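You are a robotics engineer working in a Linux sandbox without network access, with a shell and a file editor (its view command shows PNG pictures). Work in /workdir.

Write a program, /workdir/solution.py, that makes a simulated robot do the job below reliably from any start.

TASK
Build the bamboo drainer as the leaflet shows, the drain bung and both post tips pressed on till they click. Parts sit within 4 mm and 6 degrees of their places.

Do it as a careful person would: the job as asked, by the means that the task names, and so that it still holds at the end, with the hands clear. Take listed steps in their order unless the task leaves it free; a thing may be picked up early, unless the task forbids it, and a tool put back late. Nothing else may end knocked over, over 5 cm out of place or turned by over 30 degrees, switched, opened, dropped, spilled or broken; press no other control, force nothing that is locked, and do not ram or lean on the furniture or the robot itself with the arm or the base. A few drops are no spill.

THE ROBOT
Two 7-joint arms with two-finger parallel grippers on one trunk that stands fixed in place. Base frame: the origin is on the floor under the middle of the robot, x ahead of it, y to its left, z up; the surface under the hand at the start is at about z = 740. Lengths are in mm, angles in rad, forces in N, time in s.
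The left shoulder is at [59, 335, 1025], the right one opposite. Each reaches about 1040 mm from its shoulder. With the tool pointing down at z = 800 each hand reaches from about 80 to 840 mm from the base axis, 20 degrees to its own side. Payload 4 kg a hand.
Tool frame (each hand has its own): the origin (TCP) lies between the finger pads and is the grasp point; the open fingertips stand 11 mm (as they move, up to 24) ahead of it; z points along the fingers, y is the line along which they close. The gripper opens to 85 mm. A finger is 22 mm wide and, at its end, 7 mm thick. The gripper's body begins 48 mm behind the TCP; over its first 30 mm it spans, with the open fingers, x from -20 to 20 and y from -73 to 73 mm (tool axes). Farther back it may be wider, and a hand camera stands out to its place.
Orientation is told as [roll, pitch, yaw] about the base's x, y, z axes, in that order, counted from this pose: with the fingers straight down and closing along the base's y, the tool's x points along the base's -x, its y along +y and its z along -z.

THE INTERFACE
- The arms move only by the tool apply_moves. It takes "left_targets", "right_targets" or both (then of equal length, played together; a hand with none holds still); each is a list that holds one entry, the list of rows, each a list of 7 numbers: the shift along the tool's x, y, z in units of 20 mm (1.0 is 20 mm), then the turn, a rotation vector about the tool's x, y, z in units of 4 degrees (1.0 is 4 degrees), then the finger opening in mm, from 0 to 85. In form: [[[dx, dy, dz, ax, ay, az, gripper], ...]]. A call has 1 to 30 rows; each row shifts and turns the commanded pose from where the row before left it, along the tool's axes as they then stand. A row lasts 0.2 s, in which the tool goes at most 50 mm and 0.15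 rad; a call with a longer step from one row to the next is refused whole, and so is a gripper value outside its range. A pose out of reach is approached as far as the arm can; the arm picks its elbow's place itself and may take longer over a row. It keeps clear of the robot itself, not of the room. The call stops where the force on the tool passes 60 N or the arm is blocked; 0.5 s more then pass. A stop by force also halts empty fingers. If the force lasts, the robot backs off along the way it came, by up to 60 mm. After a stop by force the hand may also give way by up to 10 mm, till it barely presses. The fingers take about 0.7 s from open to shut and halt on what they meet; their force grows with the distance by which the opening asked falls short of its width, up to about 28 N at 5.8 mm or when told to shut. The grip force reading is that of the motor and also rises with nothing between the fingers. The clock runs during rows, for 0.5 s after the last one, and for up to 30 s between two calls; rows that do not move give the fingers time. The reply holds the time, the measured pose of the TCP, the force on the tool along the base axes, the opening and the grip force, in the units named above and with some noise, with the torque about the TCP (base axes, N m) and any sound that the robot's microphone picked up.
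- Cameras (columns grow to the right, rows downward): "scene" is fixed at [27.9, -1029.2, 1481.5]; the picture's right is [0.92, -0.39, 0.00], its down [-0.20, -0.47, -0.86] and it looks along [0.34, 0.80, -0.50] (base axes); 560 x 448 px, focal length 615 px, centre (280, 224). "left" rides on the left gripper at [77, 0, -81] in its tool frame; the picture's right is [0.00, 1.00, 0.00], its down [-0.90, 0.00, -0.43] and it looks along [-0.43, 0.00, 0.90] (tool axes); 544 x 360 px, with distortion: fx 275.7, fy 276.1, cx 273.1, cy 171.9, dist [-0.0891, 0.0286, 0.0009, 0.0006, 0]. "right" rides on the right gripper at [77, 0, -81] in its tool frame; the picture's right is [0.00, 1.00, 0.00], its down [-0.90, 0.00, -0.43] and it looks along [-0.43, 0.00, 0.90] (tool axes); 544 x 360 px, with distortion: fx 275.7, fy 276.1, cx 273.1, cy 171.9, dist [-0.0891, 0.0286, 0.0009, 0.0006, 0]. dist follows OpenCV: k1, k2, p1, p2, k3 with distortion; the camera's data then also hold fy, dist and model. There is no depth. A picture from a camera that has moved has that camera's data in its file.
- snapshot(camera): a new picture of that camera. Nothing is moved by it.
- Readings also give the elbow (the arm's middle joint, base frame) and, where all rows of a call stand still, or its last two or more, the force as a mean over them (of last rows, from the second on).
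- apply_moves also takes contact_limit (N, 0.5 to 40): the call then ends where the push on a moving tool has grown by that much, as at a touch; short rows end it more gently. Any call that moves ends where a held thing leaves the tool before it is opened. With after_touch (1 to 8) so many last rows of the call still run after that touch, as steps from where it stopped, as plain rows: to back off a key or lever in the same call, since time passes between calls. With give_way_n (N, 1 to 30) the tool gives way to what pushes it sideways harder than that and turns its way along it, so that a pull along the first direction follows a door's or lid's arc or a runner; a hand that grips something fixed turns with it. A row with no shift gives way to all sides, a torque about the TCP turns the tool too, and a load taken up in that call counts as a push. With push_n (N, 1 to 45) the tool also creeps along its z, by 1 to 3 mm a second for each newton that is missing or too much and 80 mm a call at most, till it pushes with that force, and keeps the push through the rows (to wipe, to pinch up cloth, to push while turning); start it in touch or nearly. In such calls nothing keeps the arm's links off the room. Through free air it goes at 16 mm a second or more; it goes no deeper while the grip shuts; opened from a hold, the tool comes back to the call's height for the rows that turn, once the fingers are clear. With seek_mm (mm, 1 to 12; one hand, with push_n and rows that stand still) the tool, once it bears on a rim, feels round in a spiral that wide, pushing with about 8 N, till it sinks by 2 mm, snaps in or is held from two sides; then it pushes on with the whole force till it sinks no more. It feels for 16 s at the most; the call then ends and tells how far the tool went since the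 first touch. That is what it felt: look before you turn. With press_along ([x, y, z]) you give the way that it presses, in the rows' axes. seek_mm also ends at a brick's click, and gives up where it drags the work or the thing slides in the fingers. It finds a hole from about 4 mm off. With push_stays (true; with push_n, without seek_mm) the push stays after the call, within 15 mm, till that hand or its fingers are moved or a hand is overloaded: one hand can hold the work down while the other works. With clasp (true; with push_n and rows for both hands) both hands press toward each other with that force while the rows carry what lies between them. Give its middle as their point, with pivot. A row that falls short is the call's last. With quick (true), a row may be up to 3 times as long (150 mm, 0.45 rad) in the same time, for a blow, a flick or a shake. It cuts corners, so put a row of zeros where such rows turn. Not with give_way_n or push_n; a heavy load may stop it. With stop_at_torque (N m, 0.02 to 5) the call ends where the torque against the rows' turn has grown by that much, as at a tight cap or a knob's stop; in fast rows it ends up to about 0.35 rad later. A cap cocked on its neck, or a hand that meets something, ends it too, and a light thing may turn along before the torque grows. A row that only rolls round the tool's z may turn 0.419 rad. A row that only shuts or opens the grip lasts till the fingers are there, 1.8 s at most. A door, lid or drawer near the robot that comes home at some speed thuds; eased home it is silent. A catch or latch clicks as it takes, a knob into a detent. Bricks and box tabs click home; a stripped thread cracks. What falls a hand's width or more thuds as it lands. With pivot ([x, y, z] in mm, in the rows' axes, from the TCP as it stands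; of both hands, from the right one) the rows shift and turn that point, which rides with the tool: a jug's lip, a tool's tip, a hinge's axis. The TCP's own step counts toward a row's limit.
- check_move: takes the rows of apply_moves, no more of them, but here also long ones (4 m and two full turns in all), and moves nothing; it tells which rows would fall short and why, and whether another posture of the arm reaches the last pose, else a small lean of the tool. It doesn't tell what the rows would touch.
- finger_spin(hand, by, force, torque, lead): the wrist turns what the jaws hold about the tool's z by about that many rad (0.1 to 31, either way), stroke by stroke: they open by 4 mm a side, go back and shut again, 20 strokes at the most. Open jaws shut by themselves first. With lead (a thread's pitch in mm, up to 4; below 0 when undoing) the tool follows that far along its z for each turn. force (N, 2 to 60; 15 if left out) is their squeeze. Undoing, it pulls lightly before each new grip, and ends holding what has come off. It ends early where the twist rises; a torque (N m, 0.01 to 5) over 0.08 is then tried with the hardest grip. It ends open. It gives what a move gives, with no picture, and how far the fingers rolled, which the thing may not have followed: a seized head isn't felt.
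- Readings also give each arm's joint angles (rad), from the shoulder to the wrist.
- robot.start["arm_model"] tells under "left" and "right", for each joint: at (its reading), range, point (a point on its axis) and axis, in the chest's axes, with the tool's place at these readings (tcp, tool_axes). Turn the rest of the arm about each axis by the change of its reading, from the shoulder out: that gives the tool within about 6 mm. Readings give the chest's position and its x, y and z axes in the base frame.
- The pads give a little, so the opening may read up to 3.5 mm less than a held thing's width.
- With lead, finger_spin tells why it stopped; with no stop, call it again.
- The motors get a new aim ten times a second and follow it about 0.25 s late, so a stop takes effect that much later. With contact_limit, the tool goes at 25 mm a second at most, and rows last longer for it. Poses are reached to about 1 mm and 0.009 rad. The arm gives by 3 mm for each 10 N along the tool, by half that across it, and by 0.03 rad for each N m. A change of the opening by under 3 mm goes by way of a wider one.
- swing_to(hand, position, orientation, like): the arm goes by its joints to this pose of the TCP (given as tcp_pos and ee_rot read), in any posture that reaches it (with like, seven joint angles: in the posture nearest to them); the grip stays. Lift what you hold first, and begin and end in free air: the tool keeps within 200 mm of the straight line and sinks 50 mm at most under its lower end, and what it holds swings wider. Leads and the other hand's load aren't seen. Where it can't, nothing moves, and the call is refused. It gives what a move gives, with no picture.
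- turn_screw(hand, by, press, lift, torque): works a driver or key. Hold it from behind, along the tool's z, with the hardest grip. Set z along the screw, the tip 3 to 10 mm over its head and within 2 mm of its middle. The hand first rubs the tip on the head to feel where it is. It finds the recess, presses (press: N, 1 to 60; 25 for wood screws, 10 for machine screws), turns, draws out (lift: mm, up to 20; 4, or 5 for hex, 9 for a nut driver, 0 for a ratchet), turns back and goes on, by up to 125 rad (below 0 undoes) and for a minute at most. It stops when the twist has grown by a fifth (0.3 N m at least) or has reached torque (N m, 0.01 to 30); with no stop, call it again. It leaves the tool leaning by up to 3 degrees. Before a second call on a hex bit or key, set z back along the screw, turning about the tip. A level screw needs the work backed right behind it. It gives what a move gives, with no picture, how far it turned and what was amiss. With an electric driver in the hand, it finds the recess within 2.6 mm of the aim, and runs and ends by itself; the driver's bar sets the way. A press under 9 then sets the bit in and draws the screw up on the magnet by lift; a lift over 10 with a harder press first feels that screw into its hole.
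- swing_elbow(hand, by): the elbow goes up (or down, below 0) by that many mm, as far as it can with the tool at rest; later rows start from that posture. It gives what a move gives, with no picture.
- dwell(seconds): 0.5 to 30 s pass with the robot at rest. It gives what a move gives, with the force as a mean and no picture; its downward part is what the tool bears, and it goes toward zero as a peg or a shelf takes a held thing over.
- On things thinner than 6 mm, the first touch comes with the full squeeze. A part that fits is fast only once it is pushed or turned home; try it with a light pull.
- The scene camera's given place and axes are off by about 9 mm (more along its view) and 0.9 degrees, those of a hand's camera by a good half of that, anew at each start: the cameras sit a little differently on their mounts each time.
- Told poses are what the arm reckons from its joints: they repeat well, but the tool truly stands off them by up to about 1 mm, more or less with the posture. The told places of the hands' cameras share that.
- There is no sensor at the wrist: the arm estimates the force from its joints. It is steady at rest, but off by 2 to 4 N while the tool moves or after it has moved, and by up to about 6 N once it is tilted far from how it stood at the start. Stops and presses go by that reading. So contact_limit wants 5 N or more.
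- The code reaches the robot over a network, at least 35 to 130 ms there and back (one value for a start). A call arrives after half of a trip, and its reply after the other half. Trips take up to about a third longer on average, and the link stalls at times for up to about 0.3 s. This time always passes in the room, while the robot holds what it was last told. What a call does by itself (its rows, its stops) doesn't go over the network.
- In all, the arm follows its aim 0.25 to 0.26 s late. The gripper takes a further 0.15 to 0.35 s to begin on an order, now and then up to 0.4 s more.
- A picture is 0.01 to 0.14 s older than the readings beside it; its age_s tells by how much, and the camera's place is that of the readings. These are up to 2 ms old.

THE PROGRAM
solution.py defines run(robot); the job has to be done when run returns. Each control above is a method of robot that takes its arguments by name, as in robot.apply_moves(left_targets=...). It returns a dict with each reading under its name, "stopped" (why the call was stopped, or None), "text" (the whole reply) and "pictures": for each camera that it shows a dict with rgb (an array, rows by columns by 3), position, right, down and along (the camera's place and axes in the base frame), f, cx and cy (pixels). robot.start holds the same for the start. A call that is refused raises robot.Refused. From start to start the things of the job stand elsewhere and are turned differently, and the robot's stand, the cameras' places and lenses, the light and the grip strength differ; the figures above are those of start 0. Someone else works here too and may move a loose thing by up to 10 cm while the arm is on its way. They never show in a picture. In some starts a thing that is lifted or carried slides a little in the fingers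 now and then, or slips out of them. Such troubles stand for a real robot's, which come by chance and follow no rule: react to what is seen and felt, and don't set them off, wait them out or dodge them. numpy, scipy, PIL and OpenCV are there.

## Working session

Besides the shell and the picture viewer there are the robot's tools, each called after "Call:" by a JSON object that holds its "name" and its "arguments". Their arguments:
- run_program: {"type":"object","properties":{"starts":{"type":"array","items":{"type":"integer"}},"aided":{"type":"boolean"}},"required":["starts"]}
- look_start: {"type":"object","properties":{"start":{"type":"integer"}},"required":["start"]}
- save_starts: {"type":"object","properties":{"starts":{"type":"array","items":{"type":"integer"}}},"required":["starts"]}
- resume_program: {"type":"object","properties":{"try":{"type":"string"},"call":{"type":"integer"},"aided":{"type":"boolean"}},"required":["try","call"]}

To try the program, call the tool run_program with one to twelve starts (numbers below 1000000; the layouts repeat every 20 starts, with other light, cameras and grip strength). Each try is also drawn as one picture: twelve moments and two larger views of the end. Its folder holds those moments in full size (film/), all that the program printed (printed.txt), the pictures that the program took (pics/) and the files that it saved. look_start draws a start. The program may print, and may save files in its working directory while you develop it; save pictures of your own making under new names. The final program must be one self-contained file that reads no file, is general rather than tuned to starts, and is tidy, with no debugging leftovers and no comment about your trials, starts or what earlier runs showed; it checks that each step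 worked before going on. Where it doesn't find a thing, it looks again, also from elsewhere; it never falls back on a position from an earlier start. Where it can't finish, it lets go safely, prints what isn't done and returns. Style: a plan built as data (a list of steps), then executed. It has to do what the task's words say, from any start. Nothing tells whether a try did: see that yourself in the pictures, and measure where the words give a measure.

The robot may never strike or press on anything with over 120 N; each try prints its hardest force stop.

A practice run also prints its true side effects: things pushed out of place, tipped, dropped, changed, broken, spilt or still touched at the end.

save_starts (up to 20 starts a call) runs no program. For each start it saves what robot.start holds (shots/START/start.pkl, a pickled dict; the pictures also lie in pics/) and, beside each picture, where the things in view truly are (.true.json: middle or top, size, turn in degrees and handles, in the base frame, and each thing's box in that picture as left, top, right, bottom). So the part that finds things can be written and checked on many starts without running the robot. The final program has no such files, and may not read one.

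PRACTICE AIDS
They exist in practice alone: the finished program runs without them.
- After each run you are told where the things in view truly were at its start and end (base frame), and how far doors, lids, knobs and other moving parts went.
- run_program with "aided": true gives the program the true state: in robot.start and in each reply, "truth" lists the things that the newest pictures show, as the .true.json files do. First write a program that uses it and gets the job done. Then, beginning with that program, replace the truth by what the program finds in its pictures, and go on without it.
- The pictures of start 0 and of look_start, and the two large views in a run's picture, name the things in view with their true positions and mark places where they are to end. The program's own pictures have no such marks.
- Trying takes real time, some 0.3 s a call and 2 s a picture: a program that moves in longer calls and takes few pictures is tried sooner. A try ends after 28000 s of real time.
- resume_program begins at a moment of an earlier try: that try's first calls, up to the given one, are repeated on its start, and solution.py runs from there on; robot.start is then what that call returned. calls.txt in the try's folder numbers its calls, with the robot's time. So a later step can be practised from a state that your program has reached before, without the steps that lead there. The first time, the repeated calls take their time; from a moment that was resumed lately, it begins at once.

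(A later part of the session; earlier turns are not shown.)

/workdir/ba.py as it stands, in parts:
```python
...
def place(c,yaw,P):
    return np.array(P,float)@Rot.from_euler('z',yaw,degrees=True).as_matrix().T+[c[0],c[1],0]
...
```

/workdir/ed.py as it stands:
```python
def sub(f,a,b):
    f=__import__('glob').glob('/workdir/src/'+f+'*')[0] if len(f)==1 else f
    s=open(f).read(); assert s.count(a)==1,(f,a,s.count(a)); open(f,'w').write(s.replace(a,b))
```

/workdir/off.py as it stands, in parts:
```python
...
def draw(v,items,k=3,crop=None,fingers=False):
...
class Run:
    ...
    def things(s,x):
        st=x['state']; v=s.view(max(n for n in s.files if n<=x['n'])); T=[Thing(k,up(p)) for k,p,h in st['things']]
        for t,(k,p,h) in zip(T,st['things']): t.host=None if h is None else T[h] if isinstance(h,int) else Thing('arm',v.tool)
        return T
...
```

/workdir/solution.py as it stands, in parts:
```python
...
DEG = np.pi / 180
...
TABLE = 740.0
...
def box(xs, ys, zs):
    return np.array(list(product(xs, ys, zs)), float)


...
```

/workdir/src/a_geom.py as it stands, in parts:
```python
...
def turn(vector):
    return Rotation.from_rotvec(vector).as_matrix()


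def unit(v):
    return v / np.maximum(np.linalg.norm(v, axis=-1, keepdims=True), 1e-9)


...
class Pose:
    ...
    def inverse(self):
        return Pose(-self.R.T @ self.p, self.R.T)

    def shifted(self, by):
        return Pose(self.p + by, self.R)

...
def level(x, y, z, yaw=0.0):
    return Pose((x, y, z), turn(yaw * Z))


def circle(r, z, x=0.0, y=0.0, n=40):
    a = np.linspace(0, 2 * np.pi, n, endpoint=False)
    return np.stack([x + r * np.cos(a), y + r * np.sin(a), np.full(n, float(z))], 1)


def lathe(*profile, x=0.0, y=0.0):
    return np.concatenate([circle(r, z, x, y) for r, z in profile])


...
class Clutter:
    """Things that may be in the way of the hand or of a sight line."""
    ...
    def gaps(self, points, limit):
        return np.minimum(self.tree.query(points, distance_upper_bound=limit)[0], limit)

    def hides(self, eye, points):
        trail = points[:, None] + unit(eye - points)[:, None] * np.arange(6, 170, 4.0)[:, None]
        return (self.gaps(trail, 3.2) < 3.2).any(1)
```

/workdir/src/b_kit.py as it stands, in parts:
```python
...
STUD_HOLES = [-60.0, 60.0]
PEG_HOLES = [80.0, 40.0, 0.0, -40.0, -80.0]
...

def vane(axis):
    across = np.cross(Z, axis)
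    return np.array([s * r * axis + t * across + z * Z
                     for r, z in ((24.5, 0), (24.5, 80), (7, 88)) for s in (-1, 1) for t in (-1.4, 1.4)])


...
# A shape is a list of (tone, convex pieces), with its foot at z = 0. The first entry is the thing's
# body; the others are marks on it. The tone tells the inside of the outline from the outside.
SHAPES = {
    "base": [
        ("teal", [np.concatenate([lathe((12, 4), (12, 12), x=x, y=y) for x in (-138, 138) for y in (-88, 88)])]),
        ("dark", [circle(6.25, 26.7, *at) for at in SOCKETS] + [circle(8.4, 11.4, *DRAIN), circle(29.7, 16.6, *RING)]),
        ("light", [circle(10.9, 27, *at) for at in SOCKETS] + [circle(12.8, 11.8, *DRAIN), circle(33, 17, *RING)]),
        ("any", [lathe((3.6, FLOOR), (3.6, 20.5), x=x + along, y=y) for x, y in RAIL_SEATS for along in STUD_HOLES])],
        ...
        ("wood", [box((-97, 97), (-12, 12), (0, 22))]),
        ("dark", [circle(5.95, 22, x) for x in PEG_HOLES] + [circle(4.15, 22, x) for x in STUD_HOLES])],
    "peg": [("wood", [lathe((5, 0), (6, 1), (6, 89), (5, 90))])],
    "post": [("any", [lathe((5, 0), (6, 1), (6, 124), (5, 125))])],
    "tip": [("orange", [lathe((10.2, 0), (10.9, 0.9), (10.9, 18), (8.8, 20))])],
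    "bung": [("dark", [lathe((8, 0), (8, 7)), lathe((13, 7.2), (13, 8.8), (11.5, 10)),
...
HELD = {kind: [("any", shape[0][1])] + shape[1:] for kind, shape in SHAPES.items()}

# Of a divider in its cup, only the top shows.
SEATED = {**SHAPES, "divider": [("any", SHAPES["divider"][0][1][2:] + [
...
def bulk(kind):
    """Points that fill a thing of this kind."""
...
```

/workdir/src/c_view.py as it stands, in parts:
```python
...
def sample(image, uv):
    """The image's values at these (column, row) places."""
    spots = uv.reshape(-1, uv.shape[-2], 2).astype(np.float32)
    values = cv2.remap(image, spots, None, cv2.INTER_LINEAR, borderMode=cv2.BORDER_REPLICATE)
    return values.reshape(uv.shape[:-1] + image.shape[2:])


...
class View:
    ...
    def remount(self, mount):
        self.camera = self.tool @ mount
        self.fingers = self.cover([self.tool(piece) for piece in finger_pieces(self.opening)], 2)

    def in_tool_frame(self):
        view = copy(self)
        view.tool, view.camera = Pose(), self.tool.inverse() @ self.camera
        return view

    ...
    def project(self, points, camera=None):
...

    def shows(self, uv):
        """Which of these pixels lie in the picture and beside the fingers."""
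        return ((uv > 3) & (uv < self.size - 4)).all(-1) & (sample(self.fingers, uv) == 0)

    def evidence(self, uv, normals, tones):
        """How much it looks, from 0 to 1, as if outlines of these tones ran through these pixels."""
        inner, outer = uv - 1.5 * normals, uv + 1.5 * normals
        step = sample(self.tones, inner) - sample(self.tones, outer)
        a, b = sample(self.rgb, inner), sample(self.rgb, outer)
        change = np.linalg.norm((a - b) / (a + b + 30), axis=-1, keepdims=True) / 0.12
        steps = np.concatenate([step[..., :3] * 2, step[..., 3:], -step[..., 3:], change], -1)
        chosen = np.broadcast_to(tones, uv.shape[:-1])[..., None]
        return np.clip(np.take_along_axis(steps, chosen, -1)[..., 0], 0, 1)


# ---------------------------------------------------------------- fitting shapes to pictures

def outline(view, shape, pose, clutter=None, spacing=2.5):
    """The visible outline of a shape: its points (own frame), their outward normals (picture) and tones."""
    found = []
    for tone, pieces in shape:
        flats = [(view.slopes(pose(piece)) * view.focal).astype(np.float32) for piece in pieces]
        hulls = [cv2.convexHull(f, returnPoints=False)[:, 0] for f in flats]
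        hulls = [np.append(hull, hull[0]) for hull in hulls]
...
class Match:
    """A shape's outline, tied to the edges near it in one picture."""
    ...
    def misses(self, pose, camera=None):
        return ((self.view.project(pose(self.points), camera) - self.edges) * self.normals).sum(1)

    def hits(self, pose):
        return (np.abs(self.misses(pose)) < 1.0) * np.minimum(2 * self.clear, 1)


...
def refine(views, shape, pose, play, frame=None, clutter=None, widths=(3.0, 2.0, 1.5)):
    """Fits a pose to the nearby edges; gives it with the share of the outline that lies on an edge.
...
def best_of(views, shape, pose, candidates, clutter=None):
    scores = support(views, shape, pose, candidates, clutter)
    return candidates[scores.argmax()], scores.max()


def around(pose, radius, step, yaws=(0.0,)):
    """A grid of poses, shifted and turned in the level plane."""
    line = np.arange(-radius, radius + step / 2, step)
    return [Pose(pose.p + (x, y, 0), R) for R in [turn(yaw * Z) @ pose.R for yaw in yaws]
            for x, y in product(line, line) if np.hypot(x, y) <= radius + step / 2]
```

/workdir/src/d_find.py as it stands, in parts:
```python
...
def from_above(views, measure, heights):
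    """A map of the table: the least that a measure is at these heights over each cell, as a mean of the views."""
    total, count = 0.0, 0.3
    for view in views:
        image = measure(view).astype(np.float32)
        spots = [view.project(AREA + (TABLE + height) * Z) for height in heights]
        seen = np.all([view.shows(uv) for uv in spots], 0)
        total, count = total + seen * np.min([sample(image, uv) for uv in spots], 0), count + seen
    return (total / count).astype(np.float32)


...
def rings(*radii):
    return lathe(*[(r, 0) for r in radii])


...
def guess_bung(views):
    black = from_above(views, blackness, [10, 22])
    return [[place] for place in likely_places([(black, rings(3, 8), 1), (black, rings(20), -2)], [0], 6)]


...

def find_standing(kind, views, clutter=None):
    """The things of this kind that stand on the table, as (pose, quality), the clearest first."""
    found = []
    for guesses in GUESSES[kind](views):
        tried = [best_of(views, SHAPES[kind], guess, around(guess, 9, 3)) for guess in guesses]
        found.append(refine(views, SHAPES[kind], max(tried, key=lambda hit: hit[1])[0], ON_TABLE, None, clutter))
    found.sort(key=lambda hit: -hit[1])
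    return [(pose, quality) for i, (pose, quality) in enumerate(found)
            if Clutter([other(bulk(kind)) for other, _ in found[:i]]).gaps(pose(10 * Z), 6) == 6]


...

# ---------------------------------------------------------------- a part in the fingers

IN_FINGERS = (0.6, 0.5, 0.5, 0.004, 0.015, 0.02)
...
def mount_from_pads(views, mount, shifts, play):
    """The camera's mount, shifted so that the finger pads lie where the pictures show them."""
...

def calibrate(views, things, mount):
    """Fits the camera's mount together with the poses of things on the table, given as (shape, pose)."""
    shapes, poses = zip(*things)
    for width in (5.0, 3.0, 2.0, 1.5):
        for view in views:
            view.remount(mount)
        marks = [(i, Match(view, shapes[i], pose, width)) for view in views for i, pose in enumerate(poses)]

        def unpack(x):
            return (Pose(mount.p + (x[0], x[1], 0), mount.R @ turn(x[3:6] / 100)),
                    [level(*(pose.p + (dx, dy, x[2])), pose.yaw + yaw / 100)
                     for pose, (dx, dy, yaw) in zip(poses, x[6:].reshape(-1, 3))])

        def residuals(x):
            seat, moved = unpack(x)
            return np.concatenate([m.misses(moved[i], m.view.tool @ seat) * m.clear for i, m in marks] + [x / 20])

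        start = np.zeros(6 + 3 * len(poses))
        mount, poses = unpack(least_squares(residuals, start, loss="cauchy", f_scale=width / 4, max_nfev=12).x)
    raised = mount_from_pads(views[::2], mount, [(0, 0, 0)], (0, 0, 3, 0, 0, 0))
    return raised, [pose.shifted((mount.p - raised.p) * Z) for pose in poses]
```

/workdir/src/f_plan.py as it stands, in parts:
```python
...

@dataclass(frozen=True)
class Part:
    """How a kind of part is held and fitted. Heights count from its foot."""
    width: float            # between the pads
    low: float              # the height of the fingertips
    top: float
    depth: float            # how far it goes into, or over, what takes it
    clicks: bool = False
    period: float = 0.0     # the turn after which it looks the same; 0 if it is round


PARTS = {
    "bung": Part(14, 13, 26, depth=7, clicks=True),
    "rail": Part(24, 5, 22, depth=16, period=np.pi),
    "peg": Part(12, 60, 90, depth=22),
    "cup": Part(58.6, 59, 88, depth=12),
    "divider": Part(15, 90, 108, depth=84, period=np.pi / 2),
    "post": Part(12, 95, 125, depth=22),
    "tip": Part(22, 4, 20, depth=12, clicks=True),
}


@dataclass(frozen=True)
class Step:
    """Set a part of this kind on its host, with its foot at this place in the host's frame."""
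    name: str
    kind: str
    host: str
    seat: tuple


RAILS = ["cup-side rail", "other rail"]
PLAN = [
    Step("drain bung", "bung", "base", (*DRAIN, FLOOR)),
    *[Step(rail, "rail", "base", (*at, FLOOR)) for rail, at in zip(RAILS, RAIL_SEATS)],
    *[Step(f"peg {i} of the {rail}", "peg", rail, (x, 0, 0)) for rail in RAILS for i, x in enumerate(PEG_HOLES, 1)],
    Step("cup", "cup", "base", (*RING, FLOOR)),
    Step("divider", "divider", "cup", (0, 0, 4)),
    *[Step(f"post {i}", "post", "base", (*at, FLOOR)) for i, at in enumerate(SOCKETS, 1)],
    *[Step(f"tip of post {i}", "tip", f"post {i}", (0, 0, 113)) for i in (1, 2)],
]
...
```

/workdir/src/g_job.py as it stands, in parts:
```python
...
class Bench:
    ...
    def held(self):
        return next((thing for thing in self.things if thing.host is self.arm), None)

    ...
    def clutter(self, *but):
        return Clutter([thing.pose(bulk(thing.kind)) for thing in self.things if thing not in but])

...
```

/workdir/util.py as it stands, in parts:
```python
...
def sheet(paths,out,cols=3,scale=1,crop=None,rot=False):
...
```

```bash
cd /workdir && cp -r src tmp/src_v1 && cat > q.py <<'E'
from ed import sub
# ---- kit
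s=open('src/f_plan.py').read()
a=s.index('@dataclass(frozen=True)\nclass Part'); b=s.index('@dataclass(frozen=True)\nclass Step')
open('src/f_plan.py','w').write(s[:a]+s[b:])
sub('b','''def vane(axis):''','''@dataclass(frozen=True)
class Part:
    """How a kind of part is held and fitted. Heights count from its foot."""
    width: float            # between the pads
    low: float              # the height of the fingertips
    top: float
    depth: float            # how far it goes into, or over, what takes it
    sure: float             # the share of its outline that has to lie on edges in a near picture
    clicks: bool = False
    period: float = 0.0     # the turn after which it looks the same; 0 if it is round


PARTS = {
    "bung": Part(14, 13, 26, depth=7, sure=0.68, clicks=True),
    "rail": Part(24, 5, 22, depth=16, sure=0.55, period=np.pi),
    "peg": Part(12, 60, 90, depth=22, sure=0.42),
    "cup": Part(58.6, 59, 88, depth=12, sure=0.55),
    "divider": Part(15, 90, 108, depth=84, sure=0.55, period=np.pi / 2),
    "post": Part(12, 95, 125, depth=22, sure=0.55),
    "tip": Part(22, 4, 20, depth=12, sure=0.65, clicks=True),
}


@dataclass(frozen=True)
class Fallen:
    """How a kind of part lies after a fall, and how it is then held. Angles are in degrees."""
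    width: float
    holds: tuple            # the places along it for the pads
    tilts: tuple            # in which it rests on a level surface
    slopes: tuple = (0,)    # with one end on something else
    settles: float = 0.0    # the tilt from which it falls onto its foot
    reversible: bool = False


FALLEN = {
    "bung": Fallen(26, (8.5,), (0, 55, 110, 180), settles=20),
    "rail": Fallen(23, (0, -30, 30, -60, 60), (0, 90), (0, 6, 12), settles=28, reversible=True),
    "peg": Fallen(12, (76, 45, 14), (0, 90), (0, 14, 28, 45), reversible=True),
    "cup": Fallen(58.6, (70, 44), (0, 90, 180), (0, -10, 10)),
    "divider": Fallen(15, (100,), (0, 90), (0, -10, 10)),
    "post": Fallen(12, (110, 62, 15), (0, 90), (0, 11, 23, 38), reversible=True),
    "tip": Fallen(22, (10,), (0, 90, 180), settles=15),
}


def vane(axis):''')
sub('b','''        ("dark", [circle(5.95, 22, x) for x in PEG_HOLES] + [circle(4.15, 22, x) for x in STUD_HOLES])],''',
'''        ("dark", [circle(r, z, x) for r, xs in ((5.95, PEG_HOLES), (4.15, STUD_HOLES)) for x in xs for z in (0, 22)])],''')
sub('b','lathe((5, 0), (6, 1), (6, 89), (5, 90))','lathe((4.8, 0), (6, 1.3), (6, 88.7), (4.8, 90))')
sub('b','lathe((5, 0), (6, 1), (6, 124), (5, 125))','lathe((4.8, 0), (6, 1.3), (6, 123.7), (4.8, 125))')
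sub('b','(10.9, 18), (8.8, 20))])],','(10.9, 18), (8.8, 20))]), ("dark", [circle(6.3, 0)])],')
sub('b','''# body; the others are marks on it. The tone tells the inside of the outline from the outside.''',
'''# body; the others are marks on it. The tone tells the inside of the outline from the outside.
# A level mark faces up, unless it lies at the foot.''')
# ---- view
sub('c','''    found = []
    for tone, pieces in shape:
''','''    found, eye = [(np.zeros((0, 3)), np.zeros((0, 2)), np.zeros(0, int))], pose.inverse()(view.camera.p)
    for tone, pieces in shape:
        pieces = [p for p in pieces if np.ptp(p[:, 2]) or unit(eye - p[0])[2] * (1 if p[0, 2] else -1) > 0.2]
''')
sub('c','''        return np.clip(np.take_along_axis(steps, chosen, -1)[..., 0], 0, 1)
''','''        return np.clip(np.take_along_axis(steps, chosen, -1)[..., 0], 0, 1)

    def edges(self, tone, heading):
        """An image of the evidence for outlines of a tone that face this way, spread by a pixel or two."""
        pixels = np.stack(np.meshgrid(*map(np.arange, self.size)), -1)
        normal = np.array([np.cos(heading), np.sin(heading)], np.float32)
        du, dv = (cv2.Sobel(self.rgb, -1, *order) for order in ((1, 0), (0, 1)))
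        square = ((du * normal[0] + dv * normal[1]) ** 2).sum(2) / ((du ** 2 + dv ** 2).sum(2) + 1)
        image = self.evidence(pixels, normal, tone) * np.clip(3 * square - 1.7, 0, 1)
        return cv2.GaussianBlur(cv2.dilate(cv2.blur(image, (3, 3)), None), (0, 0), 1.0)
''')
# ---- find
sub('d','''(black, rings(20), -2)], [0], 6)]''','''(black, rings(20), -2)], [0], 14)]''')
sub('d','''best_of(views, SHAPES[kind], guess, around(guess, 9, 3)) for''','''best_of(views, SHAPES[kind], guess, around(guess, 9, 3), clutter) for''')
sub('d','''# ---------------------------------------------------------------- a part in the fingers
''','''# ---------------------------------------------------------------- finding a part that fell

def middle(kind):
    return PARTS[kind].top / 2 * Z


def end_for_end(kind, pose):
    return pose @ Pose(2 * middle(kind), turn(np.pi * X))


def resting_poses(kind):
    """The poses that a part may come to rest in, with its middle over the origin."""
    body, fallen = np.concatenate(SHAPES[kind][0][1]) - middle(kind), FALLEN[kind]
    for tilt, slope in product(fallen.tilts, fallen.slopes):
        angles = (0, tilt, slope) if kind == "rail" else (45, tilt + slope, 0)
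        if kind == "rail" or tilt % 180 or not slope:
            axes = Rotation.from_euler("zxy", angles, degrees=True).as_matrix()
            resting = Pose(-axes @ middle(kind) - (body @ axes[2]).min() * Z, axes)
            turns = int(1.3 * np.abs(body).max()) if tilt % 180 or PARTS[kind].period else 1
            yield from (level(0, 0, 0, yaw) @ resting for yaw in np.linspace(0, 2 * np.pi, turns, endpoint=False))


def sweep(kind, views, place, clutter, count=8):
    """Tries every resting pose in every cell around a place; gives the poses with the most evidence."""
    cell, cells, margin, layer, lifts = 2.5, 132, 44, 4.0, (0, 1, 3, 5, 7)
    line = cell * (np.arange(cells + 2 * margin) - cells / 2 - margin)
    origin, grid = np.r_[place[:2], TABLE], box(line, line, [0]).reshape(len(line), -1, 3)
    unexplained = {view: 1 - 0.45 * view.speckle(clutter.tree.data) for view in views}
    edges = lru_cache(None)(lambda view, tone, way: view.edges(tone, way * np.pi / 8) * unexplained[view])
    spots = lru_cache(None)(lambda view, height: view.project(origin + grid + height * layer * Z))

    @lru_cache(3000)
    def chart(view, tone, way, height):
        uv = spots(view, height)
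        return (100 * sample(edges(view, tone, way), uv) * view.shows(uv)).astype(np.uint8)

    best, poses = np.zeros((cells, cells)), np.full((cells, cells), Pose())
    for pose in resting_poses(kind):
        marks = []
        for view in views:
            points, normals, tones = outline(view, ANYWHERE[kind], pose.shifted(origin), spacing=4.0)
            ways = np.round(np.arctan2(normals[:, 1], normals[:, 0]) * 8 / np.pi).astype(int) % 16
            at = np.round(pose(points) / (cell, cell, layer)).astype(int) + (margin, margin, 0)
            marks += [(view, *mark) for mark in np.c_[tones, ways, at].tolist()]
        for lift in lifts:
            total = np.zeros((cells, cells), np.uint32)
            for view, tone, way, i, j, height in marks:
                total += chart(view, tone, way, height + lift)[i:i + cells, j:j + cells]
            score = total / (len(marks) + 5)
            poses[score > best], best = pose.shifted(lift * layer * Z), np.maximum(best, score)
    shifts, found = grid[margin:-margin, margin:-margin], []
    for _ in range(count):
        at = np.unravel_index(best.argmax(), best.shape)
        found.append(poses[at].shifted(origin + shifts[at]))
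        best[np.linalg.norm(shifts - shifts[at], axis=2) < 12] = 0
    return found


def fit_fallen(kind, views, guess, clutter):
    """Fits a part that may lie anyhow, trying it either way round; gives its pose and quality."""
    shape, fits = ANYWHERE[kind], []
    for pose in (guess, end_for_end(kind, guess)):
        for widths in ((6, 4), (3, 2, 1.5)):
            pose, quality = refine(views, shape, pose, (4, 4, 4, .2, .2, .2), Pose(pose(middle(kind))), clutter, widths)
        explained = sum((Match(view, shape, pose, 1.5, clutter).hits(pose) - 0.5).sum() for view in views)
        fits.append((explained, pose, quality))
    _, pose, quality = max(fits, key=lambda fit: fit[0])
    if FALLEN[kind].reversible and pose.tilt > np.pi / 2:
        pose = end_for_end(kind, pose)
    if pose.tilt < min(10 * DEG, 2.5 / bulk(kind)[:, 0].max()):
        pose, quality = refine(views, shape, level(*pose(middle(kind)) - middle(kind), pose.yaw),
                               (3, 3, 3, 0, 0, 0.1), None, clutter)
    return pose, quality * (pose(bulk(kind))[:, 2].min() > TABLE - 6)


def find_fallen(kind, views, place, clutter):
    """The things of this kind that lie or stand around a place, as (pose, quality), the clearest first."""
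    return distinct(kind, [fit_fallen(kind, views, guess, clutter) for guess in sweep(kind, views, place, clutter)])


# ---------------------------------------------------------------- a part in the fingers
''')
sub('d','''    found.sort(key=lambda hit: -hit[1])
    return [(pose, quality) for i, (pose, quality) in enumerate(found)
            if Clutter([other(bulk(kind)) for other, _ in found[:i]]).gaps(pose(10 * Z), 6) == 6]
''','''    return distinct(kind, found)
''')
sub('d','''def find_standing(''','''def distinct(kind, found):
    """Of finds (pose, quality), those that do not overlap a clearer one, the clearest first."""
    found = sorted(found, key=lambda hit: -hit[1])
    return [(pose, quality) for i, (pose, quality) in enumerate(found)
            if Clutter([other(bulk(kind)) for other, _ in found[:i]]).leaves_room(pose(bulk(kind)))]


def find_standing(''')
sub('a','''    def hides(self''','''    def leaves_room(self, points):
        """Whether a thing that fills these points can be there, and is not one of these things."""
        return (self.gaps(points, 3.0) < 3.0).mean() < 0.35

    def hides(self''')
sub('c','''    def shows(self, uv):''','''    def speckle(self, points):
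        """The mask of the pixels near those of these points."""
        uv = np.round(self.project(points)).astype(int)
        mask = np.zeros(self.rgb.shape[:2], np.uint8)
        mask[tuple(uv[((uv >= 0) & (uv < self.size)).all(1)].T[::-1])] = 1
        return cv2.dilate(mask, np.ones((5, 5), np.uint8)).astype(np.float32)

    def shows(self, uv):''')
sub('b','''# Of a divider in its cup''','''# A fallen divider may lie on the base, which has its colour.
ANYWHERE = {**SHAPES, "divider": HELD["divider"]}

# Of a divider in its cup''')
# calibration: wide capture
s=open('src/d_find.py').read()
a=s.index('def calibrate(')
s=s[:a]+'''def calibrate(views, things, mount):
    """Fits the camera's mount together with the poses of things on the table, given as (shape, pose)."""
    shapes, poses = zip(*things)
    for search, width in ((20 * (len(things) == 1), 4.0), (0, 3.0), (0, 2.0), (0, 1.5)):
        for view in views:
            view.remount(mount)
        marks = [(i, Match(view, shapes[i], best_of([view], shapes[i], pose, around(pose, search, 2))[0], width))
                 for view in views for i, pose in enumerate(poses)]

        def unpack(x):
            return (Pose(mount.p + (x[0], x[1], 0), mount.R @ turn(x[3:6] / 100)),
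                    [level(*(pose.p + (dx, dy, x[2])), pose.yaw + yaw / 100)
                     for pose, (dx, dy, yaw) in zip(poses, x[6:].reshape(-1, 3))])

        def residuals(x):
            seat, moved = unpack(x)
            return np.concatenate([m.misses(moved[i], m.view.tool @ seat) * m.clear for i, m in marks] + [x / 20])

        fit = least_squares(residuals, np.zeros(6 + 3 * len(poses)), loss="soft_l1" if search else "cauchy",
                            f_scale=width / 4, max_nfev=20)
        mount, poses = unpack(fit.x)
    raised = mount_from_pads(views[::2], mount, [(0, 0, 0)], (0, 0, 3, 0, 0, 0))
    return raised, [pose.shifted((mount.p - raised.p) * Z) for pose in poses]
'''
open('src/d_find.py','w').write(s)
sub('d','''    for view in views:
        view.camera, view.fingers = mount, np.zeros_like(view.fingers)
''','''    views = [view.in_tool_frame() for view in views]
    for view in views:
        view.camera, view.fingers = mount, np.zeros_like(view.fingers)
''')
E
python q.py && cat > q.py <<'E'
from off import *
r=Run('012_start4'); print(sorted(r.files)[20:30])
vs=[r.view(n) for n in (56,58,60) if n in r.files]
x=[x for x in r.notes if x['n']<=58][-1]; T=r.things(x); cl=Clutter([t.pose(bulk(t.kind)) for t in T if t.kind!='bung'])
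for k in ('bung','peg','post','rail','cup','divider','tip'):
    t0=time.time(); F=find_fallen(k,vs,np.array([530,60,0]),cl)
    print(k,round(time.time()-t0,1),[(p.p.round().tolist(),round(p.tilt/DEG),round(q,2)) for p,q in F if cl.leaves_room(p(bulk(k)))][:3])
    if k=='bung': sheet([draw(v,[('bung',F[0][0])],6,300) for v in vs],'tmp/a.png',3)
E
python q.py
```

```text
[46, 58, 60, 62, 65, 68, 70, 73, 76, 78]
bung 3.7 [([518.0, 24.0, 750.0], 60, np.float64(0.91)), ([544.0, 84.0, 751.0], 55, np.float64(0.61)), ([544.0, 109.0, 758.0], 100, np.float64(0.52))]
peg 5.2 [([591.0, 248.0, 765.0], 40, np.float64(0.38)), ([443.0, 224.0, 763.0], 90, np.float64(0.34)), ([464.0, 254.0, 769.0], 44, np.float64(0.27))]
post 7.0 [([639.0, 123.0, 748.0], 81, np.float64(0.6)), ([630.0, 92.0, 762.0], 81, np.float64(0.59)), ([611.0, -33.0, 788.0], 81, np.float64(0.3))]
rail 18.2 [([679.0, 36.0, 794.0], 72, np.float64(0.22)), ([630.0, 55.0, 795.0], 84, np.float64(0.16)), ([651.0, 106.0, 765.0], 87, np.float64(0.15))]
cup 7.5 [([658.0, -83.0, 774.0], 92, np.float64(0.57)), ([622.0, -18.0, 820.0], 92, np.float64(0.56)), ([604.0, -46.0, 785.0], 95, np.float64(0.54))]
divider 6.7 [([637.0, 10.0, 805.0], 91, np.float64(0.51)), ([653.0, 57.0, 780.0], 92, np.float64(0.43))]
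tip 3.6 [([506.0, 10.0, 760.0], 153, np.float64(0.24)), ([517.0, 17.0, 767.0], 147, np.float64(0.23)), ([540.0, 90.0, 740.0], 0, np.float64(0.0))]
```

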